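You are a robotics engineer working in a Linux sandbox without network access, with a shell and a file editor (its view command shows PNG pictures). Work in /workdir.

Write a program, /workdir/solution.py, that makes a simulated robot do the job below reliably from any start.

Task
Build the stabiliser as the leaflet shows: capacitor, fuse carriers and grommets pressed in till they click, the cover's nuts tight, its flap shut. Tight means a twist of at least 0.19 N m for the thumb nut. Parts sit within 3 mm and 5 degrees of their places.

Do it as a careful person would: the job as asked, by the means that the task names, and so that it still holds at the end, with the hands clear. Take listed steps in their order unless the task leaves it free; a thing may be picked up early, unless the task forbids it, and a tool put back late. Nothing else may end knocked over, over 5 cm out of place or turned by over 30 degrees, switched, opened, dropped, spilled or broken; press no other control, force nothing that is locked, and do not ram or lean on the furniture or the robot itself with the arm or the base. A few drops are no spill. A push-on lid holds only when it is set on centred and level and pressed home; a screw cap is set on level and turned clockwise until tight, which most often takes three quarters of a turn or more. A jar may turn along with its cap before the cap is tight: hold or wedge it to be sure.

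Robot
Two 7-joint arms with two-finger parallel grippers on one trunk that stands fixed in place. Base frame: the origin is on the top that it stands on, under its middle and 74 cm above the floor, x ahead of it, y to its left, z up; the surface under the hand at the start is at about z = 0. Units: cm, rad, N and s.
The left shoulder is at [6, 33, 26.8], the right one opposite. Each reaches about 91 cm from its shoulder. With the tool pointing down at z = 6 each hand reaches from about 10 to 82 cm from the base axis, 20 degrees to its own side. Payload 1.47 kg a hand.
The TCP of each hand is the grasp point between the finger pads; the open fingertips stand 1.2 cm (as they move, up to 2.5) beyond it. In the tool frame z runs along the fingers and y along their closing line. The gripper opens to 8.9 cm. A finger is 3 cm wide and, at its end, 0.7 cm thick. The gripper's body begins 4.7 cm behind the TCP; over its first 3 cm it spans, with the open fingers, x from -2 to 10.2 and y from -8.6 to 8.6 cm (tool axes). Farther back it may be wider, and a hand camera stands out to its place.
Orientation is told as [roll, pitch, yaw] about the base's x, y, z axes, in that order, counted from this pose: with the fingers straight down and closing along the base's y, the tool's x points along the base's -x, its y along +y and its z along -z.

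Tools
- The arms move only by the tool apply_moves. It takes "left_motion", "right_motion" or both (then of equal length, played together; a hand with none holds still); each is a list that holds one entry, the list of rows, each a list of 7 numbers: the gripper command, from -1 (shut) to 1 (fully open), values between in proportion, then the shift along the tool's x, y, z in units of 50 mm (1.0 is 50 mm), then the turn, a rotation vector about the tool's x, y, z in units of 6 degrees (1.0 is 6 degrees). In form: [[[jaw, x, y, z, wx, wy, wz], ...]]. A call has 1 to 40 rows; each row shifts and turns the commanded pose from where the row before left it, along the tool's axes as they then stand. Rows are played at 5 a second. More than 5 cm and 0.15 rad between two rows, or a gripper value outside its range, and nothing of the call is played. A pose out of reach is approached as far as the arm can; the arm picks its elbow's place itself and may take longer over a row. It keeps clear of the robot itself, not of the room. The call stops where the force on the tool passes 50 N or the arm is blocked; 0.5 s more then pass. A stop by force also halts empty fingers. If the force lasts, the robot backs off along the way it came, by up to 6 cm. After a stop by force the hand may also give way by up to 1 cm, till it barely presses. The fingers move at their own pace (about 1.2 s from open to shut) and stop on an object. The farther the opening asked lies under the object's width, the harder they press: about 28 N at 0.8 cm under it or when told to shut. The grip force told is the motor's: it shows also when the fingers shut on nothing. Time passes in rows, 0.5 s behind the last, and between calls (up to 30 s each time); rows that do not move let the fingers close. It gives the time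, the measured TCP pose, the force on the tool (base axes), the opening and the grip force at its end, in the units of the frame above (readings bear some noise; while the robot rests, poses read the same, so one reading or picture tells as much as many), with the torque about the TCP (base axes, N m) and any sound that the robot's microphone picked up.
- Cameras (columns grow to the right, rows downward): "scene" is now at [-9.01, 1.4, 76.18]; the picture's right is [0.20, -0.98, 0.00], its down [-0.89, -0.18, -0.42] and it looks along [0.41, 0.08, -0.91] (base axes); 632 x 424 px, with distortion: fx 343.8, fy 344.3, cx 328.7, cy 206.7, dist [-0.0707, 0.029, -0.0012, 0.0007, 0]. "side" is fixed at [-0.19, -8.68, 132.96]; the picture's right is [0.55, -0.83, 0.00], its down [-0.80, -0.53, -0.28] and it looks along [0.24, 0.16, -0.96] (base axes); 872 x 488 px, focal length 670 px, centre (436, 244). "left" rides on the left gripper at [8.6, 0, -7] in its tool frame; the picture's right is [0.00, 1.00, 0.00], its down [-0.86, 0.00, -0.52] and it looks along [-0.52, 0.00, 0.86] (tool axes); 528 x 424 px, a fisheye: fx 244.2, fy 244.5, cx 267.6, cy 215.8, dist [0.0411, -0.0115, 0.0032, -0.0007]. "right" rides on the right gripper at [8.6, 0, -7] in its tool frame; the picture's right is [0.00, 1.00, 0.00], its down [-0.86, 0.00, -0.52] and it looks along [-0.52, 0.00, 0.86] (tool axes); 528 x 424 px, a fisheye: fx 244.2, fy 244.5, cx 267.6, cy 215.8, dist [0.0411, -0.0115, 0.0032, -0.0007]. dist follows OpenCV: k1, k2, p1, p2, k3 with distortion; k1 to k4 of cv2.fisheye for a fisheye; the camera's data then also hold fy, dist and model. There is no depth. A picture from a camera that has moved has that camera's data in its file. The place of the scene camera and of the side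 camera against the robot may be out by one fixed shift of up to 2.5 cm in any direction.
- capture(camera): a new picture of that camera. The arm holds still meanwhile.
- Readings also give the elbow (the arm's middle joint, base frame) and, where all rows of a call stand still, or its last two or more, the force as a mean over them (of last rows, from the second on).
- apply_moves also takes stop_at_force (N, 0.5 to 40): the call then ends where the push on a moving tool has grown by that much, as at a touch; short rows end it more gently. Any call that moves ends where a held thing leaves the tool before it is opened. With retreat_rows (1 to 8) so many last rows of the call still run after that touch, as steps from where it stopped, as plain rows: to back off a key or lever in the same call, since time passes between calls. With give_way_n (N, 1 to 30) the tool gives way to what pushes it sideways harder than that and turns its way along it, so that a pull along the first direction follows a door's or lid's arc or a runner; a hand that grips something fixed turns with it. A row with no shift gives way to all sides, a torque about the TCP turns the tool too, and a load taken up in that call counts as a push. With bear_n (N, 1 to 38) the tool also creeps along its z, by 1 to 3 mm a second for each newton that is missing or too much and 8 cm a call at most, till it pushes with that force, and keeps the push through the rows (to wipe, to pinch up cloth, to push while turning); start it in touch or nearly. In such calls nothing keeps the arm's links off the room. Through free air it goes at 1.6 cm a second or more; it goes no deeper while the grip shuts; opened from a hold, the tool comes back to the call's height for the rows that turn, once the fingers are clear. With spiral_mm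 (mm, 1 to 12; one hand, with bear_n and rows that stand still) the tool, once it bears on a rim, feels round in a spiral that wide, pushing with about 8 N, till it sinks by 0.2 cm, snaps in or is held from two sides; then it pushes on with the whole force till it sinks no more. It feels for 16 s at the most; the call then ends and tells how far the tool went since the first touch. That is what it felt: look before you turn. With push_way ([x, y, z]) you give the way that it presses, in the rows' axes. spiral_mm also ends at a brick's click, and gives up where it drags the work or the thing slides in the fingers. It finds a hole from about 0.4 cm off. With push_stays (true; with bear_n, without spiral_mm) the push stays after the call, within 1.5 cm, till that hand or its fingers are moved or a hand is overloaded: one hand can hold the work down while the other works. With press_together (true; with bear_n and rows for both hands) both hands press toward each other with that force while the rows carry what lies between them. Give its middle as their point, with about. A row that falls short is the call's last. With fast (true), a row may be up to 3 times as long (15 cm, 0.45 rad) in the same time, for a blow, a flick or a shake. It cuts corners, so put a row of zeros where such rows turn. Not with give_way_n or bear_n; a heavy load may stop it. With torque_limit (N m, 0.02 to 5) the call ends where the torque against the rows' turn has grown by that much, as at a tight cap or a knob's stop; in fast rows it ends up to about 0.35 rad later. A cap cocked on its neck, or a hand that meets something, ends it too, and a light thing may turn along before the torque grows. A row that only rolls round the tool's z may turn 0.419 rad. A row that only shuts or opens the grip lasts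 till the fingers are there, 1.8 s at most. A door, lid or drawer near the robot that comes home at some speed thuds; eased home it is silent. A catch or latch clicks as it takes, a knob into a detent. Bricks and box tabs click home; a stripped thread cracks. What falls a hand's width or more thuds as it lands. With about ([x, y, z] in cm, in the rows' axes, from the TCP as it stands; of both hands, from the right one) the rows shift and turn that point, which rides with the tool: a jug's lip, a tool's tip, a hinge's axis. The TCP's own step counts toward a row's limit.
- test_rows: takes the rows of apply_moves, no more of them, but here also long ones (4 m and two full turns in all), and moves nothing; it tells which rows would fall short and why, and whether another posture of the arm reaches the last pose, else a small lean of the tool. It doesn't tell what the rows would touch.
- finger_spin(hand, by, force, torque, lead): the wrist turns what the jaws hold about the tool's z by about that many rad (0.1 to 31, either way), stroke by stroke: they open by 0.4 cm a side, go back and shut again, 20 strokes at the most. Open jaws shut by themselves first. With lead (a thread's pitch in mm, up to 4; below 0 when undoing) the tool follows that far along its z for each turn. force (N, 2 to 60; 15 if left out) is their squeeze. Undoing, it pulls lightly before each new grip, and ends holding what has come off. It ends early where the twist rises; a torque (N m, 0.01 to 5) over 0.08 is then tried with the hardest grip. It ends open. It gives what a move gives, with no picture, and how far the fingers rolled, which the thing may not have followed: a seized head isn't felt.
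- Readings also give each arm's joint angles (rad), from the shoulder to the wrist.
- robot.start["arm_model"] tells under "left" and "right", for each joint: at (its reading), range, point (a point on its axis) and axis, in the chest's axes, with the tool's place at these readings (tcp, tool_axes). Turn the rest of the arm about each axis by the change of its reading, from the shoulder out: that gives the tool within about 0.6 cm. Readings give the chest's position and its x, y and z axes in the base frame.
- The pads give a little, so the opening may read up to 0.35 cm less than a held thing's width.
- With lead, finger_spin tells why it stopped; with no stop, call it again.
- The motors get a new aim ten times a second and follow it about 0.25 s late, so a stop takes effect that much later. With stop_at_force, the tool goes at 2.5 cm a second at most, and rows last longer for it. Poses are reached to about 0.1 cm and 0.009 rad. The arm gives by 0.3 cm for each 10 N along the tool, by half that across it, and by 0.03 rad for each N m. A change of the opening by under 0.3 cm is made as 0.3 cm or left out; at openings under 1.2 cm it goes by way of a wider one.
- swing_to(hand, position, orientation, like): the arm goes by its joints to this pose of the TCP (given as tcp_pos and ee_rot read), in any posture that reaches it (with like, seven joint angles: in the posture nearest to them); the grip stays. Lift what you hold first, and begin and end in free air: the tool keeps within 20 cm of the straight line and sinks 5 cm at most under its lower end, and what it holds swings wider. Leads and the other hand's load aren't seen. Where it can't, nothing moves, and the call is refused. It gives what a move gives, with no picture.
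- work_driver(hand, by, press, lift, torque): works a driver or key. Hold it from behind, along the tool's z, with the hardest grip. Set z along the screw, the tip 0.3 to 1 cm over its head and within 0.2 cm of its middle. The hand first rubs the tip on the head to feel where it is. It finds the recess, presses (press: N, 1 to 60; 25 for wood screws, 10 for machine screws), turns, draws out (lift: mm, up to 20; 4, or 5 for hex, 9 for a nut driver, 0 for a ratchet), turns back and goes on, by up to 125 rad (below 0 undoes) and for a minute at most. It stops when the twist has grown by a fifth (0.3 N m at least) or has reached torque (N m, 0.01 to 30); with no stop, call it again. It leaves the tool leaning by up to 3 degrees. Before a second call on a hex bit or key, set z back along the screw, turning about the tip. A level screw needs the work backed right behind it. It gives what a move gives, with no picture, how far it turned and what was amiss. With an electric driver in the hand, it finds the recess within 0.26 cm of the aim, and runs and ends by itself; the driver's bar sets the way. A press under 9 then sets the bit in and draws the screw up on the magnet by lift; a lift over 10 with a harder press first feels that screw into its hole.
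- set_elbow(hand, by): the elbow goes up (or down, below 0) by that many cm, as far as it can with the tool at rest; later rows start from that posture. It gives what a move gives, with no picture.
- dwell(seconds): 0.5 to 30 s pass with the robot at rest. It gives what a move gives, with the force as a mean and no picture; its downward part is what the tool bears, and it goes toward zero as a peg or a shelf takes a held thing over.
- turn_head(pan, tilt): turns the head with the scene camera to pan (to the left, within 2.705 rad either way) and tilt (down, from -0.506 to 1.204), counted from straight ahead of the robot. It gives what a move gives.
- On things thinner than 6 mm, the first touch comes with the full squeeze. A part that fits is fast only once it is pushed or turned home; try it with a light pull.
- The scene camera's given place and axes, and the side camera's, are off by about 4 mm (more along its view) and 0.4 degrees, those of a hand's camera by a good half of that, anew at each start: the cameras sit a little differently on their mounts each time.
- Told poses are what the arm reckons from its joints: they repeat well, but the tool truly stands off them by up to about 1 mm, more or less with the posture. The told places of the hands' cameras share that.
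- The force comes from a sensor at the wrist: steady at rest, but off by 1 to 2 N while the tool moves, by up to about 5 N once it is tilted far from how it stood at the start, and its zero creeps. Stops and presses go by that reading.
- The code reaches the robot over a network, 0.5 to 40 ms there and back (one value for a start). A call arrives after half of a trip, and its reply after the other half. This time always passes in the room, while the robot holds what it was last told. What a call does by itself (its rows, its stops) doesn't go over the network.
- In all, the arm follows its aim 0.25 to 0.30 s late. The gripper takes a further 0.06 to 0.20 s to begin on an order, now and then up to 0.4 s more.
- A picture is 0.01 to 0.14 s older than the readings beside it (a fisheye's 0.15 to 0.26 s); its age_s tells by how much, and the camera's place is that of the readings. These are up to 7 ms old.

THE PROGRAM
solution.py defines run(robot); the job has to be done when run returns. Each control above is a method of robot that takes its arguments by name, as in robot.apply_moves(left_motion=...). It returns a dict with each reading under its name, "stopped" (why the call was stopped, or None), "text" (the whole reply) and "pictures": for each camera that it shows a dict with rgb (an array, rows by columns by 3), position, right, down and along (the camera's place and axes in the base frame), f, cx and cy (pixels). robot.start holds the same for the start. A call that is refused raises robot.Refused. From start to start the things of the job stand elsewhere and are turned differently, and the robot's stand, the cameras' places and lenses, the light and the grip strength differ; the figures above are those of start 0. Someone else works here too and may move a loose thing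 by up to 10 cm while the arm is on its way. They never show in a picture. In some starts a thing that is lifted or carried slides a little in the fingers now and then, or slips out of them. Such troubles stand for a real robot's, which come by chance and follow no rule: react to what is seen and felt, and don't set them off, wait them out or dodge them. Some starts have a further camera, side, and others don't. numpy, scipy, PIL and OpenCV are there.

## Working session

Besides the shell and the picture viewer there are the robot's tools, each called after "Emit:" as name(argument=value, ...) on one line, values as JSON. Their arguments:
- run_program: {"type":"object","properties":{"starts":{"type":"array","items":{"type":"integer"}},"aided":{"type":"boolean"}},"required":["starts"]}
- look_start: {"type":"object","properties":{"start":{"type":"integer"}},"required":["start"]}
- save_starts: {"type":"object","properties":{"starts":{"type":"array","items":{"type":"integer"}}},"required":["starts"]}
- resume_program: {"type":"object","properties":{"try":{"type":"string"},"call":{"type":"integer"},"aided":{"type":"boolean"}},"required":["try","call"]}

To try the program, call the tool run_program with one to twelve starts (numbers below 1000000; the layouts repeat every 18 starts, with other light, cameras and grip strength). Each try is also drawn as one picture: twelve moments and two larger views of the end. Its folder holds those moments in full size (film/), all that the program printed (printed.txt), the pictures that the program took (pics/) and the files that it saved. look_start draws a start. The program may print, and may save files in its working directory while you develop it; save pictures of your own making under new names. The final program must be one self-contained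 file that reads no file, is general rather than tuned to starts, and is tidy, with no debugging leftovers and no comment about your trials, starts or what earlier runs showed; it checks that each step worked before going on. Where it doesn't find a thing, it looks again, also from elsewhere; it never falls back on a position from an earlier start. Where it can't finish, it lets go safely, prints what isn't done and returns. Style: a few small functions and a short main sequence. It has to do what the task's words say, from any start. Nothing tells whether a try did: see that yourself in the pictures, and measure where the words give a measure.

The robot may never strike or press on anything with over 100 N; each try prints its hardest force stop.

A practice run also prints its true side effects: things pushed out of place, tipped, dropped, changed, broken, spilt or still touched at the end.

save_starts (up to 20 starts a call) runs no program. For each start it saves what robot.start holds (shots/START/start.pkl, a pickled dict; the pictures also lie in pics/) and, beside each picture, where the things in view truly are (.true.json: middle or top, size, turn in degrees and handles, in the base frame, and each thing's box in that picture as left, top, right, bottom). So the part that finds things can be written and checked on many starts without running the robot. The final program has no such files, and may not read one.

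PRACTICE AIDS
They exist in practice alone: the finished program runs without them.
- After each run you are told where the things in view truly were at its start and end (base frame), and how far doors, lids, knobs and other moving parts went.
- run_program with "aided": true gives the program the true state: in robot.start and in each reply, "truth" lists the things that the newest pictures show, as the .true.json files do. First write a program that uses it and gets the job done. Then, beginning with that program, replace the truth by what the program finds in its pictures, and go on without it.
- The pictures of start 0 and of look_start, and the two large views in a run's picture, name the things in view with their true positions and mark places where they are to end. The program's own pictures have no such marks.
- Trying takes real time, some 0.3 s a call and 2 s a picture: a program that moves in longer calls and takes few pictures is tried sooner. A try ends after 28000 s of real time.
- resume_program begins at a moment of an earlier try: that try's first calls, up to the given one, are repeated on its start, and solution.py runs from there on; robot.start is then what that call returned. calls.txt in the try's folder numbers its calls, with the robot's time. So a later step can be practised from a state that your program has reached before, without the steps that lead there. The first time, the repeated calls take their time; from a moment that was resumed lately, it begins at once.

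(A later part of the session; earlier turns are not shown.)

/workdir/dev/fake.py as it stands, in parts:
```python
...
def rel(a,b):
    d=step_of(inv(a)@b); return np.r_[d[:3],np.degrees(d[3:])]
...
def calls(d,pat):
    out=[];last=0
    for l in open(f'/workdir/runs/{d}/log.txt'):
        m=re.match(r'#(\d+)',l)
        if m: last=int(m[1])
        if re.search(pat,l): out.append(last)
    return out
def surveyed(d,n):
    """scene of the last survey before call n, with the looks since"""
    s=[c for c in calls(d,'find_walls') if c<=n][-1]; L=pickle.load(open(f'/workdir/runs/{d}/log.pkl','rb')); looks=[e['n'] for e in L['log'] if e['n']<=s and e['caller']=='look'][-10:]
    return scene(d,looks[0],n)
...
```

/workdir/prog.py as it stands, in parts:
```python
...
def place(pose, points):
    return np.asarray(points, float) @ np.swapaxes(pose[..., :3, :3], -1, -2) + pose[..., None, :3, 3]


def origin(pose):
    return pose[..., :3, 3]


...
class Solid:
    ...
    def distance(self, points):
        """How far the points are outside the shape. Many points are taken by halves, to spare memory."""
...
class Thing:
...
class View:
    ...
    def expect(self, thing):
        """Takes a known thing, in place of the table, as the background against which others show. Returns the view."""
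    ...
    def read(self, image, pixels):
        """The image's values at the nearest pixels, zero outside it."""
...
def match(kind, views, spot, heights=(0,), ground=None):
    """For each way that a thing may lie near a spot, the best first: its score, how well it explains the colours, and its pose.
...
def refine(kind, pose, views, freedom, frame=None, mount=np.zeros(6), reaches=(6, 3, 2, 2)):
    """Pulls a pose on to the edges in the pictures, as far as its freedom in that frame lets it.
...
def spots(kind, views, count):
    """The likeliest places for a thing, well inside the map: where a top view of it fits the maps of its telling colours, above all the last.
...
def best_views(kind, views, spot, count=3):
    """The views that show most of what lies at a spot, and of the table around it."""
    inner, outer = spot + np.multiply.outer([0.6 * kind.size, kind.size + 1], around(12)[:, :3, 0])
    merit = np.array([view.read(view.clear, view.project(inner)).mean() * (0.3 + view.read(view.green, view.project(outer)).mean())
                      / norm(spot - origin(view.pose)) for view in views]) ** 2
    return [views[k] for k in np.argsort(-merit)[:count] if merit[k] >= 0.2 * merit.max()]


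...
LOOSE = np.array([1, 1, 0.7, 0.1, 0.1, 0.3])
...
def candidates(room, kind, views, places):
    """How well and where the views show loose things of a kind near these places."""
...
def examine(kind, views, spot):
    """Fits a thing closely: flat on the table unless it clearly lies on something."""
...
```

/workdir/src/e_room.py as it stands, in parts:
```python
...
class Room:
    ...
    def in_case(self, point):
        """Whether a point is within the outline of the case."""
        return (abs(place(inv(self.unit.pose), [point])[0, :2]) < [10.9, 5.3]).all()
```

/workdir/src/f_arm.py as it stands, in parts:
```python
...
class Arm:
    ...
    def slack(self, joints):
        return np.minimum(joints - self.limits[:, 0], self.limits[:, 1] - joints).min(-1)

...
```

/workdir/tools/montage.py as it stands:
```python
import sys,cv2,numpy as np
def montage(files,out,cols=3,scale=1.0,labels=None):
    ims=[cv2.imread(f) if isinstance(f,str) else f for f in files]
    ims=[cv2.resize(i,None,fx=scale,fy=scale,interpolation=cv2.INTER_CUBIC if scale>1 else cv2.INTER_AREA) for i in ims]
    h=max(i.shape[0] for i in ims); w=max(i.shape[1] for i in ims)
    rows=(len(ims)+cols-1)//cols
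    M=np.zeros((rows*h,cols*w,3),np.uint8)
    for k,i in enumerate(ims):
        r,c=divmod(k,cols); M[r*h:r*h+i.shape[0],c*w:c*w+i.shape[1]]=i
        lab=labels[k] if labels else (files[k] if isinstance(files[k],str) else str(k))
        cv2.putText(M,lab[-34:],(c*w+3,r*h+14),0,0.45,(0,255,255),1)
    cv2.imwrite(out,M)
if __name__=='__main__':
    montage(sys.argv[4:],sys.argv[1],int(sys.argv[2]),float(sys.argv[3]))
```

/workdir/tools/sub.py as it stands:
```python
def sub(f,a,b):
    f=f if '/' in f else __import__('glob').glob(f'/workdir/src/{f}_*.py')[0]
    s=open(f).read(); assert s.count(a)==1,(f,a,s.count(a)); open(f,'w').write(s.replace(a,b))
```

```bash
cd /workdir; sed -n 770,790p runs/037_start4000/log.txt | cut -c1-500; grep -n "#459 swing" -B8 runs/037_start4003/log.txt | cut -c1-400; ls runs/037_start4000/film runs/037_start4000/pics | head -40
```

```text
#526 swing r t=981.4 p=[17.95, -38.78, 36.16] F=[0.5, -0.1, 0.2] w=2.27 dq=0.04 q=[-0.77 -1.14  0.11  2.41  0.1   1.9  -0.63]   
#527 swing_to REFUSED it found no way there; nothing moved {'position': array([ 11.68, -38.36,  32.48]), 'like': array([-0.76, -1.42,  0.  ,  2.58,  0.  ,  1.98, -0.76])}
#528 swing_to REFUSED it found no way there; nothing moved {'position': array([ 11.68, -38.36,  32.48]), 'like': array([-0.76, -1.42,  0.  ,  2.58,  0.  ,  1.98, -0.76])}
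#529 swing r t=982.7 p=[14.72, -38.35, 37.19] F=[0.6, -0.3, -0.2] w=2.27 dq=0.03 q=[-0.68 -1.28  0.05  2.42  0.03  1.95 -0.67]   
#530 swing_to REFUSED it found no way there; nothing moved {'position': array([ 11.68, -38.36,  32.48]), 'like': array([-0.76, -1.42,  0.  ,  2.58,  0.  ,  1.98, -0.76])}
#531 swing_to REFUSED it found no way there; nothing moved {'position': array([ 11.68, -38.36,  32.48]), 'like': array([-0.76, -1.42,  0.  ,  2.58,  0.  ,  1.98, -0.76])}
  TROUBLE NoWay the arm finds no free way < ['travel', 'travel', 'first_of']
  TROUBLE NoWay the arm finds no free way < ['travel', 'travel', 'first_of']
#532 swing r t=989.6 p=[17.14, -34.47, 53.0] F=[1.0, -0.1, -0.2] w=2.27 dq=0.07 q=[-1.05 -0.75  0.58  1.66 -0.24  2.46 -1.01]   
#533 swing r t=992.0 p=[20.0, -40.71, 47.97] F=[0.4, 0.1, 0.2] w=2.27 dq=0.08 q=[-2.21 -1.2   0.35  1.85  0.37  2.33 -2.37]   
#534 swing r t=993.7 p=[-5.6, -38.36, 31.34] F=[0.4, 0.2, 0.0] w=2.27 dq=0.09 q=[-2.17 -0.88 -0.53  2.41 -0.02  2.   -2.43]   
#535 dwell r t=994.8 p=[-5.6, -38.37, 31.39] F=[0.6, 0.0, 0.2] w=2.27  {'seconds': 0.5}  
#536 capture right (846s)
  match [0.1s] cover n=2 c=[  8.76 -27.13   3.65] up=[0. 0. 1.] q=0.15 s=[40]
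  match [0.3s] cover n=2 c=[  7.94 -27.45   7.95] up=[-0.09  0.15  0.98] q=0.18 s=[49] raised
  refine [0.1s] cover c=[  8.33 -27.24   7.34] yaw=-94.9 up=[0.   0.05 1.  ] share=0.07 moved=[ 0.39  0.21 -0.61] [-4.8  6.1 -2.9] truth [32.3, 5.6, 8.0] yaw -86.0 tilt 0
#537 swing r t=1000.2 p=[-3.12, -40.2, 35.33] F=[0.5, -0.1, 0.0] w=2.27 dq=0.58 q=[-1.98 -0.91 -0.28  2.33 -0.07  2.1  -2.22]  STOP stopped (right hand): the force on the tool passed its limit at 50 N ( ['the right wrist leant on something, up to 48 N', 'stopped (right hand): the force on the tool passed its limit at 50 N (the readings are from after the stop); the commanded pose is now the measured on']
#538 swing r t=1001.3 p=[-5.54, -38.37, 31.4] F=[0.6, 0.1, 0.3] w=2.27 dq=0.08 q=[-2.08 -0.92 -0.57  2.41 -0.04  2.01 -2.36]   ['the right wrist leant on something, up to 16 N']
  TROUBLE NoWay the arm met something < ['travel', 'travel', 'park']
  TROUBLE NoWay the arm finds no free way < ['travel', 'travel', 'first_of']
#539 swing r t=1012.5 p=[8.54, -24.98, 49.62] F=[0.7, -0.3, -0.2] w=2.27 dq=0.86 q=[-1.54 -1.03  0.3   1.88 -0.13  2.82  2.2 ]   
702-  TROUBLE NoWay the arm finds no free way < ['travel', 'travel', 'first_of']
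703-  TROUBLE NoWay the arm finds no free way < ['travel', 'travel', 'first_of']
704-  TROUBLE NoWay the arm finds no free way < ['travel', 'travel', 'first_of']
705-  TROUBLE NoWay the arm finds no free way < ['travel', 'travel', 'first_of']
706-  TROUBLE NoWay the arm finds no free way < ['travel', 'travel', 'first_of']
707-  TROUBLE NoWay the arm finds no free way < ['travel', 'travel', 'first_of']
708-#457 swing r t=866.7 p=[9.8, -1.79, 47.34] F=[1.3, -1.6, -0.5] w=2.52 dq=0.07 q=[ 1.57 -0.3  -0.34  1.65  0.33  1.98 -0.92]   
709-#458 swing r t=868.8 p=[4.18, -22.32, 35.94] F=[1.4, -2.7, -0.5] w=2.52 dq=0.08 q=[ 2.6  -1.04 -1.03  2.35  0.23  2.15  0.32]   
710:#459 swing r t=871.4 p=[-1.73, -28.78, 33.14] F=[0.8, -1.6, -0.9] w=2.52 dq=0.13 q=[ 2.66 -1.34 -0.13  2.55  0.04  1.97  0.54]  STOP stopped (right hand): the arm was blocked (upper arm on something outs ['the right upper arm leant on something, up to 35 N', 'stopped (right hand): the arm was blocked (upper arm on something outside); the commanded pose is now the measured one']
runs/037_start4000/film:
00_0s.png
01_51s.png
02_138s.png
03_225s.png
04_353s.png
05_540s.png
06_829s.png
07_1040s.png
08_1279s.png
09_1595s.png
10_2187s.png
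11_2431s.png

runs/037_start4000/pics:
000_left.json
000_left.png
000_right.json
000_right.png
000_scene.json
000_scene.png
000_side.json
000_side.png
002_scene.json
002_scene.png
009_left.json
009_left.png
013_left.json
013_left.png
016_left.json
016_left.png
021_left.json
021_left.png
025_left.json
025_left.png
030_right.json
030_right.png
034_right.json
034_right.png
038_right.json
```

```bash
cd /workdir; for s in 4000 4003 4007 4002; do echo $s; grep -i "wall" runs/037_start$s/log.txt | head -8 | cut -c1-200; done; python - <<'E'
from PIL import Image
a=[Image.open(f'runs/037_start{s}/pics/002_scene.png') for s in (4000,4003)]
b=[Image.open(f'runs/037_start{s}/film/07_1040s.png') for s in (4000,)]
print(b[0].size)
m=Image.new('RGB',(1264,424+b[0].size[1]))
m.paste(a[0],(0,0)); m.paste(a[1],(632,0)); m.paste(b[0],(0,424)); m.save('v/m.png')
E
```

```text
4000
  find_walls [0.0s] -48.7 78.9
  find_walls [0.1s] -48.7 79.3
  find_walls [0.1s] -48.7 78.9
  find_walls [0.1s] -48.7 78.9
  find_walls [0.1s] -48.7 79.3
  find_walls [0.1s] -48.7 79.3
  find_walls [0.1s] -48.7 79.3
  find_walls [0.1s] -48.7 78.9
4003
  find_walls [0.0s] -53.9 99.0
  find_walls [0.1s] -54.3 80.1
  find_walls [0.1s] -53.9 79.3
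  find_walls [0.1s] -53.9 79.3
  find_walls [0.1s] -53.9 79.7
  find_walls [0.1s] -53.9 79.3
  find_walls [0.1s] -53.9 79.3
  find_walls [0.0s] -53.9 79.3
4007
  find_walls [0.0s] -58.3 77.3
  find_walls [0.1s] -59.1 79.7
  find_walls [0.1s] -58.7 79.3
  find_walls [0.1s] -58.7 79.3
  find_walls [0.1s] -58.7 79.3
  find_walls [0.1s] -58.7 79.3
  find_walls [0.1s] -59.1 79.3
  find_walls [0.1s] -58.7 79.3
4002
  find_walls [0.0s] -77.5 76.9
  find_walls [0.1s] -78.7 78.9
  find_walls [0.1s] -79.1 79.3
  find_walls [0.1s] -78.7 79.3
  find_walls [0.1s] -79.1 79.3
  find_walls [0.1s] -79.1 79.7
  find_walls [0.1s] -79.1 79.3
  find_walls [0.1s] -79.1 79.3
(640, 400)
```

View /workdir/v/m.png

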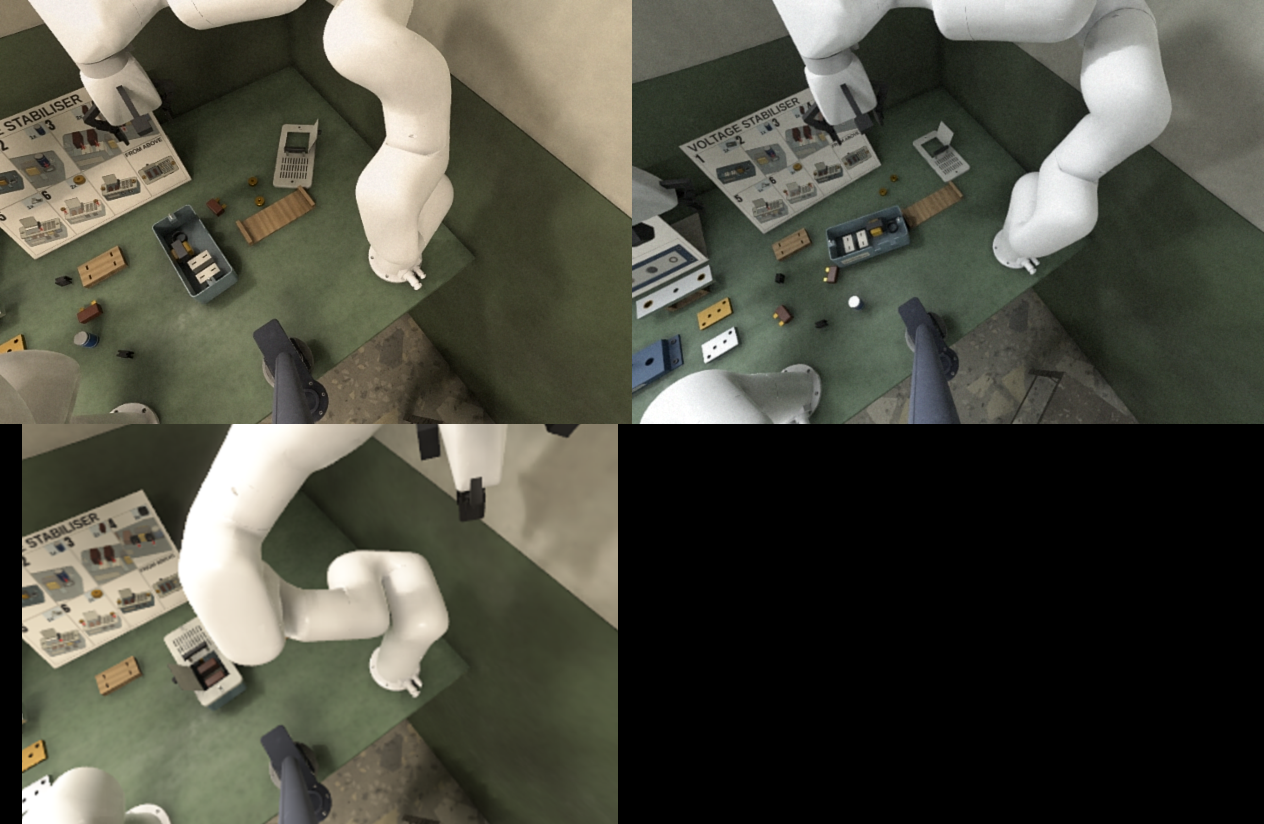

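```bash
cd /workdir; cat > /tmp/stat.py <<'E'
import re,glob,numpy as np
for f in sorted(glob.glob('runs/03[2367]_start*/log.txt'))+sorted(glob.glob('runs/029_start*/log.txt')):
    rows=[]
    for l in open(f):
        m=re.match(r'#(\d+) swing (\w) t=\S+ p=\[(.*?)\].*q=\[(.*?)\]',l)
        if m: rows.append([int(m[1]),m[2]=='r',*map(float,m[3].split(',')),*map(float,m[4].split())])
    r=np.array(rows)
    if len(r): print(f[5:19],len(r),'minx %.1f'%r[:,2].min(),'n(x<8)',(r[:,2]<8).sum(),'|q0|max %.2f'%abs(r[:,5]).max(),'n(|q0|>1.7)',(abs(r[:,5])>1.7).sum(),'q1min %.2f'%r[:,6].min(),'n(q1<-1.2)',(r[:,6]<-1.2).sum(), 'q0+q2 %.2f'%abs(r[:,5]+r[:,7]).max(), 'REF',open(f).read().count('REFUSED'))
E
python /tmp/stat.py
```

```text
032_start1000/ 207 minx 16.1 n(x<8) 0 |q0|max 1.56 n(|q0|>1.7) 0 q1min -0.98 n(q1<-1.2) 0 q0+q2 1.58 REF 0
032_start1006/ 101 minx 16.3 n(x<8) 0 |q0|max 1.36 n(|q0|>1.7) 0 q1min -0.81 n(q1<-1.2) 0 q0+q2 1.35 REF 0
032_start1009/ 93 minx 8.6 n(x<8) 0 |q0|max 1.82 n(|q0|>1.7) 2 q1min -0.89 n(q1<-1.2) 0 q0+q2 1.41 REF 0
032_start1010/ 92 minx 15.1 n(x<8) 0 |q0|max 1.40 n(|q0|>1.7) 0 q1min -0.92 n(q1<-1.2) 0 q0+q2 1.38 REF 1
032_start1011/ 107 minx 6.5 n(x<8) 1 |q0|max 2.22 n(|q0|>1.7) 3 q1min -1.30 n(q1<-1.2) 1 q0+q2 1.73 REF 0
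032_start1012/ 88 minx 14.5 n(x<8) 0 |q0|max 1.40 n(|q0|>1.7) 0 q1min -0.83 n(q1<-1.2) 0 q0+q2 1.57 REF 0
032_start1013/ 182 minx 6.5 n(x<8) 2 |q0|max 1.97 n(|q0|>1.7) 1 q1min -1.17 n(q1<-1.2) 0 q0+q2 1.53 REF 0
032_start1014/ 221 minx 12.9 n(x<8) 0 |q0|max 1.57 n(|q0|>1.7) 0 q1min -1.02 n(q1<-1.2) 0 q0+q2 1.35 REF 1
032_start1015/ 202 minx 14.5 n(x<8) 0 |q0|max 1.54 n(|q0|>1.7) 0 q1min -1.08 n(q1<-1.2) 0 q0+q2 1.64 REF 1
033_start2006/ 195 minx 8.8 n(x<8) 0 |q0|max 2.21 n(|q0|>1.7) 3 q1min -1.04 n(q1<-1.2) 0 q0+q2 1.53 REF 0
033_start2007/ 168 minx 10.9 n(x<8) 0 |q0|max 2.33 n(|q0|>1.7) 4 q1min -1.21 n(q1<-1.2) 1 q0+q2 1.43 REF 0
033_start2008/ 110 minx 15.9 n(x<8) 0 |q0|max 1.44 n(|q0|>1.7) 0 q1min -0.94 n(q1<-1.2) 0 q0+q2 1.42 REF 0
033_start2009/ 113 minx 14.4 n(x<8) 0 |q0|max 1.69 n(|q0|>1.7) 0 q1min -0.99 n(q1<-1.2) 0 q0+q2 1.58 REF 0
033_start2010/ 94 minx 16.8 n(x<8) 0 |q0|max 1.40 n(|q0|>1.7) 0 q1min -0.97 n(q1<-1.2) 0 q0+q2 1.65 REF 0
033_start2011/ 119 minx 14.4 n(x<8) 0 |q0|max 1.70 n(|q0|>1.7) 0 q1min -0.84 n(q1<-1.2) 0 q0+q2 1.44 REF 0
033_start2012/ 147 minx 10.5 n(x<8) 0 |q0|max 2.20 n(|q0|>1.7) 6 q1min -0.96 n(q1<-1.2) 0 q0+q2 1.60 REF 16
033_start2013/ 100 minx 11.2 n(x<8) 0 |q0|max 1.81 n(|q0|>1.7) 1 q1min -1.21 n(q1<-1.2) 1 q0+q2 1.40 REF 2
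033_start2015/ 149 minx 1.3 n(x<8) 5 |q0|max 2.43 n(|q0|>1.7) 2 q1min -1.02 n(q1<-1.2) 0 q0+q2 1.56 REF 0
036_start3000/ 264 minx 8.0 n(x<8) 1 |q0|max 2.47 n(|q0|>1.7) 11 q1min -1.12 n(q1<-1.2) 0 q0+q2 1.72 REF 0
036_start3001/ 111 minx 14.5 n(x<8) 0 |q0|max 1.54 n(|q0|>1.7) 0 q1min -0.90 n(q1<-1.2) 0 q0+q2 1.43 REF 0
036_start3003/ 202 minx 11.2 n(x<8) 0 |q0|max 2.20 n(|q0|>1.7) 4 q1min -1.21 n(q1<-1.2) 1 q0+q2 1.43 REF 2
036_start3005/ 126 minx 1.8 n(x<8) 4 |q0|max 2.44 n(|q0|>1.7) 5 q1min -1.41 n(q1<-1.2) 2 q0+q2 1.73 REF 0
036_start3007/ 192 minx 8.5 n(x<8) 0 |q0|max 2.35 n(|q0|>1.7) 3 q1min -1.26 n(q1<-1.2) 1 q0+q2 1.63 REF 0
036_start3008/ 156 minx 12.4 n(x<8) 0 |q0|max 2.20 n(|q0|>1.7) 2 q1min -0.88 n(q1<-1.2) 0 q0+q2 1.43 REF 2
036_start3009/ 131 minx 6.5 n(x<8) 1 |q0|max 2.22 n(|q0|>1.7) 1 q1min -1.31 n(q1<-1.2) 1 q0+q2 1.72 REF 0
036_start3011/ 184 minx 6.3 n(x<8) 2 |q0|max 2.12 n(|q0|>1.7) 2 q1min -1.16 n(q1<-1.2) 0 q0+q2 1.54 REF 0
036_start3015/ 125 minx 14.4 n(x<8) 0 |q0|max 1.58 n(|q0|>1.7) 0 q1min -1.21 n(q1<-1.2) 1 q0+q2 1.34 REF 0
037_start4000/ 546 minx -9.4 n(x<8) 82 |q0|max 2.40 n(|q0|>1.7) 115 q1min -1.59 n(q1<-1.2) 99 q0+q2 3.02 REF 165
037_start4001/ 290 minx 6.4 n(x<8) 2 |q0|max 2.19 n(|q0|>1.7) 4 q1min -1.19 n(q1<-1.2) 0 q0+q2 1.54 REF 0
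037_start4002/ 351 minx -12.4 n(x<8) 34 |q0|max 2.33 n(|q0|>1.7) 23 q1min -1.40 n(q1<-1.2) 6 q0+q2 2.12 REF 2
037_start4003/ 449 minx -8.1 n(x<8) 77 |q0|max 2.66 n(|q0|>1.7) 103 q1min -1.55 n(q1<-1.2) 59 q0+q2 2.99 REF 79
037_start4004/ 158 minx 11.4 n(x<8) 0 |q0|max 2.20 n(|q0|>1.7) 5 q1min -0.93 n(q1<-1.2) 0 q0+q2 1.50 REF 1
037_start4005/ 272 minx 9.3 n(x<8) 0 |q0|max 2.33 n(|q0|>1.7) 4 q1min -1.22 n(q1<-1.2) 1 q0+q2 1.51 REF 0
037_start4006/ 480 minx 7.7 n(x<8) 1 |q0|max 2.08 n(|q0|>1.7) 6 q1min -1.11 n(q1<-1.2) 0 q0+q2 1.57 REF 0
037_start4007/ 427 minx -28.7 n(x<8) 60 |q0|max 2.64 n(|q0|>1.7) 50 q1min -1.53 n(q1<-1.2) 27 q0+q2 2.51 REF 28
029_start55/lo 90 minx 8.5 n(x<8) 0 |q0|max 1.83 n(|q0|>1.7) 2 q1min -0.91 n(q1<-1.2) 0 q0+q2 1.40 REF 0
029_start56/lo 77 minx 15.2 n(x<8) 0 |q0|max 1.41 n(|q0|>1.7) 0 q1min -0.83 n(q1<-1.2) 0 q0+q2 1.39 REF 1
029_start58/lo 91 minx 14.4 n(x<8) 0 |q0|max 1.97 n(|q0|>1.7) 1 q1min -0.83 n(q1<-1.2) 0 q0+q2 1.57 REF 0
029_start59/lo 163 minx 6.3 n(x<8) 2 |q0|max 2.20 n(|q0|>1.7) 1 q1min -1.18 n(q1<-1.2) 0 q0+q2 1.54 REF 0
029_start60/lo 110 minx 12.9 n(x<8) 0 |q0|max 1.36 n(|q0|>1.7) 0 q1min -1.02 n(q1<-1.2) 0 q0+q2 1.34 REF 1
029_start61/lo 160 minx 14.5 n(x<8) 0 |q0|max 1.57 n(|q0|>1.7) 0 q1min -1.04 n(q1<-1.2) 0 q0+q2 1.64 REF 5
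029_start63/lo 132 minx 14.4 n(x<8) 0 |q0|max 2.19 n(|q0|>1.7) 2 q1min -1.22 n(q1<-1.2) 1 q0+q2 1.43 REF 0
029_start66/lo 88 minx 16.8 n(x<8) 0 |q0|max 1.36 n(|q0|>1.7) 0 q1min -0.79 n(q1<-1.2) 0 q0+q2 1.48 REF 0
029_start67/lo 100 minx 14.4 n(x<8) 0 |q0|max 1.71 n(|q0|>1.7) 1 q1min -0.93 n(q1<-1.2) 0 q0+q2 1.43 REF 0
```

```bash
cd /workdir; cat tools/fake.py 2>/dev/null || cat dev/fake.py; cat dev/debug.py | head -150
```

```text
import sys,pickle; sys.path[:0]=['/workdir','/workdir/dev','/workdir/tools']
from prog import *
from montage import montage
np.set_printoptions(precision=2,suppress=True,linewidth=170)
class Fake:
    class Refused(Exception): pass
    def __init__(s,n): s.start=pickle.load(open(f'/workdir/shots/{n}/start.pkl','rb'))
def setup(n):
    r=Fake(n); room=Room(); L,R=Arm(r,'left',room),Arm(r,'right',room); L.other,R.other=R,L
    return r,room,L,R
def teleport(*arms):
    def travel(s,goal,joints):
        route=s.route(joints); print('  travel',s.side,origin(goal),joints,'vias',len(route)-1); s.joints=joints; s.pose=goal; s.parked=False
    Arm.travel=travel
import glob,json
def dataset(d,n0=0,n1=1e9):
    L=pickle.load(open(d+'/log.pkl','rb')); views=[]
    files=[f for f in sorted(glob.glob(d+'/pics/*.png'),key=lambda f:int(f.split('/')[-1].split('_')[0])) if f.endswith(('left.png','right.png')) and '/000_' not in f]
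    for e,f in zip(L['log'],files[max(len(files)-len(L['log']),0):]):
        if not n0<=e.get('n',0)<=n1: continue
        p=json.load(open(f[:-4]+'.json')); p['rgb']=cv2.imread(f)[:,:,::-1].copy()
        v=View(p,e['tool'],e['opening']); v.__dict__.update(e); v.old=int(d.split('/')[-1][:3]<='023'); views.append(v)
    return views,L
def gam(im,g=.65): return (255*(np.clip(im,0,255)/255.)**g).astype(np.uint8)[:,:,::-1].copy()
def hmap(h,s=3,top=12):
    im=cv2.applyColorMap((np.clip(h/top,0,1)*255).astype(np.uint8),cv2.COLORMAP_TURBO)[::-1,::-1]; return cv2.resize(im,None,fx=s,fy=s,interpolation=0)
KIND={'stabiliser case':'case','painted cover':'cover','capacitor':'capacitor','fuse carrier':'carrier','cable grommet':'grommet','thumb nut':'nut'}
KIND={k:globals()[v] for k,v in KIND.items()}
def datasets(pat="01[23]*"):
    for d in sorted(glob.glob("/workdir/runs/"+pat)):
        try: views,L=dataset(d)
        except FileNotFoundError: continue
        yield d.split('/')[-1],views,L
def overlay(kind,pose,v,r=None,s=300,reach=2):
    c=place(pose,[kind.solid.centre])[0]; p=v.project(c); R=int((r or kind.size*1.25)*244/norm(origin(v.pose)-c))
    p=np.round(p); im=cv2.resize(gam(cv2.getRectSubPix(v.rgb,(2*R+1,2*R+1),tuple(map(float,p)))),(s,s),interpolation=cv2.INTER_CUBIC); k=s/(2*R+1)
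    pts,ac,tg=trace(kind,pose,v,reach); px=v.project(place(pose,pts))
    for a,b in zip(px,tg):
        cv2.circle(im,tuple(np.round(((a-p+R+.5)*k-.5)*16).astype(int)),16,(0,0,255) if norm(a-b)>1 else (255,0,255),-1,cv2.LINE_AA,4)
    return im
def sheet(ims,n,f='v/m.png'):
    ims=list(ims)+[ims[0]*0]*(-len(ims)%n); cv2.imwrite('/workdir/'+f,np.vstack([np.hstack(ims[i:i+n]) for i in range(0,len(ims),n)]))
def label(im,t): cv2.putText(im,t,(3,14),0,.45,(0,255,255),1,cv2.LINE_AA); return im
FLAT_=np.array([1,1,.01,.001,.001,.3]); MOUNT_=np.array([.2,.2,.3,.004,.004,.004])
def calibrated():
    f='/tmp/mounts.pkl'
    import os
    M=pickle.load(open(f,'rb')) if os.path.exists(f) else {}
    for d,views,L in datasets():
        sv=[v for v in views if v.tag=='survey']
        for side in('left','right'):
            if (d,side) not in M:
                sp=spots(case,sv,1)[0]
                vs=[v for v in views if v.tag=='stabiliser case' and v.side==side]
                pose=match(case,vs,sp)[0][2]; vs+=best_views(case,[v for v in sv if v.side==side],sp,2)
                pose=shift(*origin(pose)[:2])@turn('z',np.degrees(np.arctan2(pose[1,0],pose[0,0])))
                M[d,side]=refine(case,pose,vs,FLAT_,mount=MOUNT_,reaches=(8,6,3,2,2))[2]; pickle.dump(M,open(f,'wb'))
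        for v in views: v.pose=v.told@M[d,v.side]
        yield d,views,L
def closeviews(views,L,name):
    ts=[t for t in L['truth'] if t['name']==name]
    for t in ts:
        vs=[v for v in views if v.tag==name and min(ts,key=lambda u:norm(v.project(np.array(u['centre']))-v.centre-[0,-30])) is t]
        if vs: yield t,vs
def world(d,views):
    r,room,A,B=setup(int(d.split('start')[1])%18); arms=[A,B]
    sv=[v for v in views if v.tag=='survey']; room.find_walls(sv,.5)
    for arm in arms:
        places = shift(arm.points[0, 0] + np.array([[20], [28]]), arm.points[0, 1] * np.array([1, 1.25]), 50)
        joints, cost = arm.postures(chain(places, around(8), DOWN)); arm.home=arm.joints=joints[cost.argmin()]
    room.redraw(sv); room.carve(*views)
    sp=spots(case,sv,1)[0]; room.unit=Thing(case,refine(case,match(case,best_views(case,sv,sp),sp)[0][2],best_views(case,sv,sp),FLAT)[0]); room.clear(CASE,room.unit.pose,1.3)
    for s in room.fixtures: room.clear(s,np.eye(4),1)
    return room,arms,sv
def gname(h): return f"w{h[0]}l{np.degrees(np.arccos(-h[1][2,2])):.0f}{'u' if h[1][2,0]>.01 else 'd' if h[1][2,0]<-.01 else ''}"
def worst(room,tool,opening):
    b=gripper(opening).balls(); c=place(tool,b[:,:3]); g=np.array([room.gap(c[i:i+1],b[i:i+1,3]) for i in range(len(b))]); k=g.argmin()
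    return f"{g[k]:.2f} ball {b[k]} at {c[k]} (case {place(inv(room.unit.pose),c[k:k+1])[0]})"
def explain(arms,kind,P,play=1.4,lim=-1.5):
    room=arms[0].room
    for w,g in kind.holds:
        Ts=chain(P,kind.turns,g); Ts=Ts[(Ts[:,2,2]<-.45)&(abs(Ts[:,2,1])<.3)]
        if not len(Ts): continue
        b=gripper(w+play).balls(); gp=np.min([room.gap(place(shift(z=z)@Ts,b[:,:3]),b[:,3]) for z in (0,1.5,4)],0); T=Ts[gp.argmax()]
        if gp.max()>lim: print('  ',gname((w,g)),f'{gp.max():.2f}',worst(room,T,w+play).split('(')[0],[a.postures(shift(z=RISE)@T[None],T[None])[1] for a in arms])
def why(arm,T):
    st=T[None]; self=arm
    rate=Arm.rate; got=[]
    def r(s,j,re): got.append((j,re)); return rate(s,j,re)
    Arm.rate=r; arm.postures(st); Arm.rate=rate
    J,R=got[0]; seen=[]
    for j,re in zip(J,R):
        if not re or any(abs(j-k).max()<.3 for k in seen): continue
        seen.append(j); joints=j[None]
        balls = gripper(4.0).balls(1.5)
        body, tips = self.body(joints), place(self.frames(joints)[:, 7] @ self.tool, balls[:, :3])
        centres, radii = np.concatenate([body, tips], 1), np.r_[self.radii, balls[:, 3]]
        outer, inner = np.r_[self.link >= 6, np.ones(len(balls), bool)], self.link <= 2
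        other, palm = self.other, gripper(OPEN).balls(3)
        theirs = np.vstack([other.body(other.home), place(other.frames(other.home)[7] @ other.tool, palm[:, :3])])
        gaps = [self.room.gap(body[:, ~inner], self.radii[~inner]), (self.room.wall_distance(body) - self.radii).min(1),
                between(centres, radii, theirs[None], np.r_[other.radii, palm[:, 3]] + 1),
                between(centres[:, outer], radii[outer], body[:, inner], self.radii[inner])]
        print('   ',arm.side,j,f'slack {arm.slack(j):.2f} room/wall/other/self',np.ravel(gaps))
def runviews(d,n0=0,n1=1e9):
    views,L=dataset('/workdir/runs/'+d,n0,n1)
    return views,L
NAMED={k.name:k for k in (case,cover,capacitor,carrier,grommet,nut)}
def crop(v,c,r,s=250):
    p=v.project(np.array(c,float)); R=int(r*244/norm(origin(v.pose)-c)); return cv2.resize(gam(cv2.getRectSubPix(v.rgb,(2*R+1,2*R+1),tuple(map(float,np.round(p))))),(s,s),interpolation=cv2.INTER_CUBIC)
def full(n):
    kind=case
    seats=[a[1:] for a in PARTS.values()]
    for k,s in seats[:n]: kind=kind.joined(k,s)
    return kind
def unitkind(v):
    return next(k for k in FULL if len(k.solid.pieces)>=v.joined+getattr(v,'old',0))
FULL=[full(n) for n in range(9)]
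def truepose(v,name='stabiliser case'):
    t=[t for t in v.truth if t['name']==name][0]; return shift(*t['centre'][:2])@turn('z',t['yaw'])
def rel(a,b):
    d=step_of(inv(a)@b); return np.r_[d[:3],np.degrees(d[3:])]
def parts(self,joints,hand=None):
    balls = self.hand() if hand is None else hand
    body, tips = self.body(joints), place(self.frames(joints)[:, 7] @ self.tool, balls[:, :3])
    centres, radii = np.concatenate([body, tips], 1), np.r_[self.radii, balls[:, 3]]
    outer, inner = np.r_[self.link >= 6, np.ones(len(balls), bool)], self.link <= 2
    other, palm = self.other, gripper(OPEN).balls(3); posture=other.joints
    theirs = np.vstack([other.body(posture), place(other.frames(posture)[7] @ other.tool, palm[:, :3])])
    return dict(room=self.room.gap(body[:, ~inner], self.radii[~inner]),wall=(self.room.wall_distance(body) - self.radii).min(1),other=between(centres, radii, theirs[None], np.r_[other.radii, palm[:, 3]] + 1),
                self=between(centres[:, outer], radii[outer], body[:, inner], self.radii[inner]),hand=self.room.gap(tips, balls[:, 3]))
def noway(pat):
    a,goal,j=pickle.load(open(glob.glob('/workdir/runs/'+pat)[0],'rb')); a.room.index(); return a,goal,j
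def scene(d,n0,n1):
    """room as of the views between two calls"""
    import re
    views,L=runviews(d,n0,n1); r,room,A,B=setup(int(d.split('start')[1])%18); arms=[A,B]
    room.right,room.back=[float(x) for x in re.findall(r'find_walls \S+ (\S+) (\S+)',open(f'/workdir/runs/{d}/log.txt').read())[-1]]
    for arm in arms:
        places = shift(arm.points[0, 0] + np.array([[20], [28]]), arm.points[0, 1] * np.array([1, 1.25]), 50)
        joints, cost = arm.postures(chain(places, around(8), DOWN)); arm.home=arm.joints=joints[cost.argmin()]
    vs=[v for v in views if n0<=v.n<=n1 and v.caller=='look']
    room.redraw(vs[:10]); room.unit=Thing(unitkind(vs[-1]),next(e['unit'] for e in L['log'] if e['n']>=vs[-1].n and e['unit'] is not None)); room.clear(room.unit.kind.solid,room.unit.pose,1.3)
    for s in room.fixtures: room.clear(s,np.eye(4),1)
    room.carve(*vs[10:]); room.seated=dict(enumerate(SEATS[:[len(k.solid.pieces) for k in FULL].index(len(room.unit.kind.solid.pieces))]))
    return room,arms,vs
import re
def calls(d,pat):
    out=[];last=0
    for l in open(f'/workdir/runs/{d}/log.txt'):
        m=re.match(r'#(\d+)',l)
        if m: last=int(m[1])
        if re.search(pat,l): out.append(last)
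    return out
def surveyed(d,n):
    """scene of the last survey before call n, with the looks since"""
    s=[c for c in calls(d,'find_walls') if c<=n][-1]; L=pickle.load(open(f'/workdir/runs/{d}/log.pkl','rb')); looks=[e['n'] for e in L['log'] if e['n']<=s and e['caller']=='look'][-10:]
    return scene(d,looks[0],n)
SEATS=[a[1:] for a in PARTS.values()]
"""dev only: logs the robot's calls, keeps the truth, saves views"""
import sys,pickle,time,numpy as np
np.set_printoptions(precision=2,suppress=True,linewidth=200)
class Spy:
    def __init__(s,robot): s.r=robot; s.start=robot.start; s.Refused=robot.Refused; s.n=0; s.truth={}; s.last=[]; s.note(robot.start); s.t0=time.time(); s.out=sys.stdout; sys.stdout=open('log.txt','w',buffering=1)
    def note(s,r):
        if r.get('truth'):
            s.last=r['truth']
            for t in r['truth']: s.truth[(t['name'],round(t['centre'][0]/2),round(t['centre'][1]/2))]=t
    def __getattr__(s,name):
        f=getattr(s.r,name)
        def call(**k):
            s.n+=1
            try: r=f(**k)
            except s.Refused as e:
                print(f'#{s.n} {name} REFUSED',str(e)[:300],{a:np.round(b,2) for a,b in k.items() if a in('position','like')}); raise
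            s.note(r)
            if name in('capture','test_rows'): print(f'#{s.n} {name}',k.get('camera',''),f'({time.time()-s.t0:.0f}s)'); return r
            h=k.get('hand') or ('left' if 'left_motion' in k else 'right')
            extra=[l[:150] for l in r['text'].split('\n') if l and not l.startswith(('left_','right_','chest','head ','time_s','left joints allow','right joints allow','stopped in','hardest','stops so','truth'))]
            opt={a:b for a,b in k.items() if a not in('hand','left_motion','right_motion','position','orientation','like')}
            if name=='finger_spin' or 'torque_limit' in k: extra=[r[h+'_wrist_torque'],r[h+'_gripper_force'],[l for l in r['text'].split('\n') if not l.startswith(('left_','right_','chest','head ','time_s','truth'))]]
            if 'stop_at_force' in k: extra+=[l for l in r['text'].split('\n') if l.startswith('hardest')]
            dq=f"dq={abs(np.array(k['like'])-r[h+'_joint angles']).max():.2f} q={np.array(r[h+'_joint angles'])}" if 'like' in k else ''
            print(f"#{s.n} {name[:5]} {h[0]} t={r.get('time_s')} p={r[h+'_tcp_pos']} F={r[h+'_force']} w={r[h+'_gripper_width']}",dq,opt or '',('STOP '+r['stopped'][:70]) if r['stopped'] else '',extra or '')
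            return r
        return call

def run(robot,main=None,before=None):
    import shutil,importlib.util,traceback
    shutil.copy('/workdir/prog.py','prog_used.py')
    import prog as P
    robot=Spy(robot); log=[]
    def yaw(p): return np.degrees(np.arctan2(p[1,0],p[0,0]))
    def near(name,c):
        ts=[t for t in robot.last if name.split()[-1] in t['name']]
        if not ts: return ''
        t=min(ts,key=lambda t:np.linalg.norm(np.array(t['centre'])-c)); return f"truth {t['centre']} yaw {t.get('yaw')} tilt {t.get('tilt')}"
    def wrap(name,show,owner=P):
        f=getattr(owner,name)
        def g(*a,**k):
            t=time.process_time(); r=f(*a,**k)
            try: s=show(r,*a,**k)
            except Exception as e: s='DEBUGFAIL '+repr(e)
            if s: print(f'  {name} [{time.process_time()-t:.1f}s]',s)
            return r
        setattr(owner,name,g)
    def pic(v,arm):
        log.append(dict(n=robot.n,side=arm.side,tool=v.tool,opening=arm.width,pose=v.pose,truth=robot.last,held=arm.held and (arm.held.kind.name,arm.held.pose),unit=arm.room.unit and arm.room.unit.pose,joined=len(arm.room.unit.kind.solid.pieces) if arm.room.unit else 0,caller=sys._getframe(2).f_code.co_name))
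        pickle.dump(dict(log=log,truth=list(robot.truth.values()),height=arm.room.height),open('log.pkl','wb'))
    wrap('picture',pic,P.Arm)
    def ref(r,kind,pose,views,freedom,frame=None,**k):
        c=P.Thing(kind,r[0]).centre; d=P.step_of(P.inv(frame)@r[0]@P.inv(pose)@frame) if frame is not None else np.r_[c-P.Thing(kind,pose).centre,P.step_of(r[0]@P.inv(pose))[3:]]
        return f"{kind.name} c={c} yaw={yaw(r[0]):.1f} up={r[0][2,:3]} share={r[1]:.2f} moved={d[:3]} {np.degrees(d[3:]).round(1)} {near(kind.name,c)}"+(f" mount={P.step_of(r[2])*[1,1,1,57,57,57]}" if 'mount' in k else '')
    wrap('refine',ref)
    wrap('match',lambda r,kind,views,spot,h=None,ground=None:f"{kind.name} n={len(views)} c={P.Thing(kind,r[0][2]).centre} up={r[0][2][2,:3]} q={r[0][1]:.2f} s={[round(x[0]) for x in r]}"+(' raised' if h is not None else ' ground' if ground else ''))
    wrap('choose',lambda r,*a:'; '.join(f"{c:.1f} {arm.side} w{h[0]} lean{np.degrees(np.arccos(-h[1][2,2])):.0f} cam{h[1][2,0]:.1f} {'' if t is None else P.origin(t)}" for c,arm,h,t in r) or 'NONE')
    wrap('find_walls',lambda r,room,*a:f'{room.right:.1f} {room.back:.1f}',P.Room)
    init=P.Trouble.__init__
    def tinit(s,*a): print('  TROUBLE',type(s).__name__,*a,'<',[sys._getframe(i).f_code.co_name for i in (1,2,3)]); Exception.__init__(s,*a)
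    P.Trouble.__init__=tinit
    tr=P.Arm.travel; dumps=[]
    def travel(arm,goal,joints):
        try: return tr(arm,goal,joints)
        except P.NoWay:
            if len(dumps)<12:
                import copy
                a,b,room=copy.copy(arm),copy.copy(arm.other),copy.copy(arm.room); room.views=[]; room.tree=None
                for x,y in((a,b),(b,a)): x.robot=x.reply=None; x.room=room; x.other=y
                dumps.append(robot.n); pickle.dump((a,goal,joints),open(f'noway{len(dumps)}_{robot.n}.pkl','wb'))
            raise
    P.Arm.travel=travel
    at=P.attempt
    def attempt(arms,step,*args):
        print('== STEP',step.__name__,getattr(args[0],'name','') if args else '',f'call {robot.n} cpu {time.process_time():.0f}')
        return at(arms,step,*args)
    wrap('push_home',lambda r,*a:'PUSHHOME'); wrap('handier_places',lambda r,arms,pose:r and f'MOVECASE {P.origin(pose)[:2]} {yaw(pose):.0f} > {P.origin(r[0][1][-1])[:2]} {yaw(r[0][1][-1]):.0f} cost {r[0][0]:.1f}')
    P.attempt=attempt
    fe,ln,br,state=P.feel,P.Arm.line,P.bear,{}
    def where(arm):
        g=state['goal']; return (arm.pose[:3,3]-g[:3,3])@arm.room.unit.pose[:3,:3]
    def feel(arm,goal):
        state.update(goal=goal,n=''); r=fe(arm,goal); print(f"  OFFER {state['n']}{'+' if r else '-'}"); return r
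    def bear(arm,force,track,**k):
        a=where(arm); br(arm,force,track,**k); b=where(arm); how='s' if k else 'b' if len(track)<10 else 'x' if abs(track[9]@arm.room.unit.pose[:3,0])>.1 else 'y'
        state['n']+=f"{how}{b[2]:.2f} "; print(f"  PROBE bear {how} from {a} to {b} F {arm.force} {arm.reply['stopped']}")
    def line(arm,goal,*a,**k):
        r=ln(arm,goal,*a,**k); who=sys._getframe(1).f_code.co_name
        if who in('feel','press_down','screw_on','start_nut') and 'stop_at_force' in k and 'goal' in state:
            if who=='feel' and k['stop_at_force']!=6: state['n']+=f"{where(arm)[2]:.2f} "
            print(f"  PROBE {who} {k['stop_at_force']:.0f}N end {where(arm)} tilt {np.degrees(P.step_of(P.inv(state['goal'])@arm.pose)[3:]).round(1)} F {arm.force} {'stop' if not r else ''} {arm.room.heard}")
        return r
    P.feel,P.Arm.line,P.bear=feel,line,bear
    wrap('snatches',lambda r,*a:'SNATCH '+('; '.join(f"{c:.1f} {arm.side} w{h[0]:.1f}" for c,arm,h,t in r[:3]) or 'NONE'))
    wrap('search_case',lambda r,arms,kind:'INCASE '+(f"{r[0].centre} local {P.place(P.inv(arms[0].room.unit.pose),[r[0].centre])[0]} {near(kind.name,r[0].centre)}" if r[0] else 'nothing'))
    wrap('flush_edge',lambda r,pose,view:f"up={r[2,:3]} {near('grommet',pose[:3,3])}")
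    wrap('sits',lambda r,arms,*a:arms[0].room.setbacks and f'SITS {r}'); wrap('caught',lambda r,arm:arm.held.kind is P.nut and f'CAUGHT {r}')
    if before: before(robot)
    try: (main or P.run)(robot)
    except Exception: traceback.print_exc(file=sys.stdout)
    import resource; print(f'== END call {robot.n} mem {resource.getrusage(0).ru_maxrss//1024} cpu {time.process_time():.0f}')

def resumed(robot,tryname,done):
    """arms as they were in an earlier try, with `done` parts in the case"""
    import prog as P,re
    n=int(tryname.split('start')[1])%18
    st=pickle.load(open(f'/workdir/shots/{n}/start.pkl','rb')); now=robot.start; robot.start=st
    room=P.Room(); arms=[P.Arm(robot,s,room) for s in('left','right')]; arms[0].other,arms[1].other=arms[::-1]
    L=pickle.load(open(f'/workdir/runs/{tryname}/log.pkl','rb'))
    room.right,room.back=[float(x) for x in re.findall(r'find_walls \S+ (\S+) (\S+)',open(f'/workdir/runs/{tryname}/log.txt').read())[-1]]
    for a in arms:
        places=P.shift(a.points[0,0]+np.array([[20],[28]]),a.points[0,1]*np.array([1,1.25]),50)
        j,c=a.postures(P.chain(places,P.around(8),P.DOWN)); a.home=j[c.argmin()]
    r=robot.dwell(seconds=.5)
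    for a in arms:
        a.take(r); a.opening=a.width; e=[e for e in L['log'] if e['side']==a.side][-1]; a.mount=P.inv(e['tool']@a.eye)@e['pose']; a.calibrated=True
    kind=P.case
    seats=[a[1:] for a in P.PARTS.values()]; room.seated=dict(zip(P.PARTS,seats[:done]))
    for k,s in seats[:done]: kind=kind.joined(k,s)
    room.unit=P.Thing(kind,L['log'][-1]['unit']); room.free[:]=P.LEVELS>=L['height'][...,None]; room.index()
    return arms
```

```bash
cd /workdir; cp -r src /tmp/src_037; PYTHONPATH=tools python - <<'E'
from sub import sub
sub('g', '''    """How well and where the views show loose things of a kind near these places."""
    for spot in places:
        _, quality, pose = match(kind, best_views(kind, views, spot), spot)[0]
        centre = Thing(kind, pose).centre
        if quality > 0.18 and (kind is cover or not room.in_case(centre)):
''','''    """How well and where the views show loose things of a kind near these places, apart from the robot itself."""
    for spot in places:
        _, quality, pose = match(kind, best_views(kind, views, spot), spot)[0]
        centre = Thing(kind, pose).centre
        on_robot = any(solid.distance(centre[None])[0] < 0.35 * kind.size for solid in room.fixtures)
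        if quality > 0.18 and not on_robot and (kind is cover or not room.in_case(centre)):
''')
sub('f','''        good = reached & (self.slack(joints) > 0.12)
''','''        twist = abs(joints[:, 0] + joints[:, 2])
        good = reached & (self.slack(joints) > 0.12) & (twist < 1.9)
''')
sub('f','''5 * np.maximum(abs(joints[:, 0] + joints[:, 2]) - 1.6, 0))''','''5 * np.maximum(twist[good] - 1.6, 0))''')
E
cat > /tmp/t1.py <<'E'
from fake import *
import time
for d in ('037_start4000','037_start4002','037_start4003','037_start4007'):
    n=calls(d,'no cover is')[0]
    room,arms,vs=surveyed(d,n)
    vs=vs[:10]; unit=room.unit
    for v in vs: v.expect(unit)
    tr=[t for v in vs for t in v.truth if 'cover' in t['name']][-1]; print(d,'unit',origin(unit.pose),tr['centre'],tr.get('yaw'),tr.get('tilt'))
    spot=place(unit.pose,[[0,0,8]])[0]
    bv=best_views(cover,vs,spot,2)
    t=time.time(); th=examine(cover,bv,spot); print(' examine',th and rel(unit.pose,th.pose),time.time()-t)
    t=time.time(); sc,q,p=match(cover,bv,spot,ground=unit)[0]; p2,share,_=refine(cover,p,bv,LOOSE); print(' ground',q,share,rel(unit.pose,p),rel(unit.pose,p2),time.time()-t)
    print(' leads',[(round(q,2),c) for q,c in candidates(room,cover,vs,[spot,*spots(cover,vs,6)])])
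E
tools/py /tmp/t1.py
```

```text
037_start4000 unit [32.26  5.66 -0.  ] [32.3, 5.6, 8.0] -86.0 0
 examine [ 0.04  0.04  5.88  0.64 -0.81  0.4 ] 0.30170345306396484
 ground 0.3140159286819138 0.9308474576271186 [ 0.09  0.83  7.83 -0.01  0.04 -1.95] [ 0.04  0.04  5.88  0.65 -0.81  0.4 ] 0.8347716331481934
 leads [(np.float64(0.18), array([32.04,  5.21,  3.65])), (np.float64(0.27), array([61.76, 29.55,  3.65]))]
037_start4002 unit [ 24.75 -16.15   0.  ] [24.7, -16.2, 8.0] -149.0 0
 examine [ 0.05 -0.04  5.91 -0.19 -0.19 -0.07] 0.2802581787109375
 ground 0.436528073824369 0.495014245014245 [-0.13 -0.33  7.78 15.05 -0.44  0.68] [ 0.01  0.06  6.44  8.81  0.1  -0.12] 0.8614344596862793
 leads [(np.float64(0.24), array([ 58.83, -23.32,   3.65])), (np.float64(0.19), array([ 25.31, -16.1 ,   3.65]))]
037_start4003 unit [31.47  0.53  0.  ] [31.5, 0.5, 8.0] 170.0 0
 examine [ 0.06 -0.11  5.8   0.12 -0.23  0.04] 0.30977797508239746
 ground 0.4447608318807404 0.90854119425548 [-0.08  0.39  7.96 12.91  0.79 -1.19] [ 0.06 -0.11  5.81  0.35 -0.2   0.05] 0.9377994537353516
 leads []
037_start4007 unit [31.71  8.77  0.  ] [31.8, 8.8, 8.0] 14.0 0
 examine [-0.01 -0.09  5.96  0.76  0.49 -0.02] 0.2946920394897461
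 ground 0.4197390847954868 0.8094059405940595 [-0.53  0.28  7.97  9.66  0.71 -1.  ] [-0.03 -0.08  5.99  1.46  0.46  0.03] 0.8686752319335938
 leads []
```

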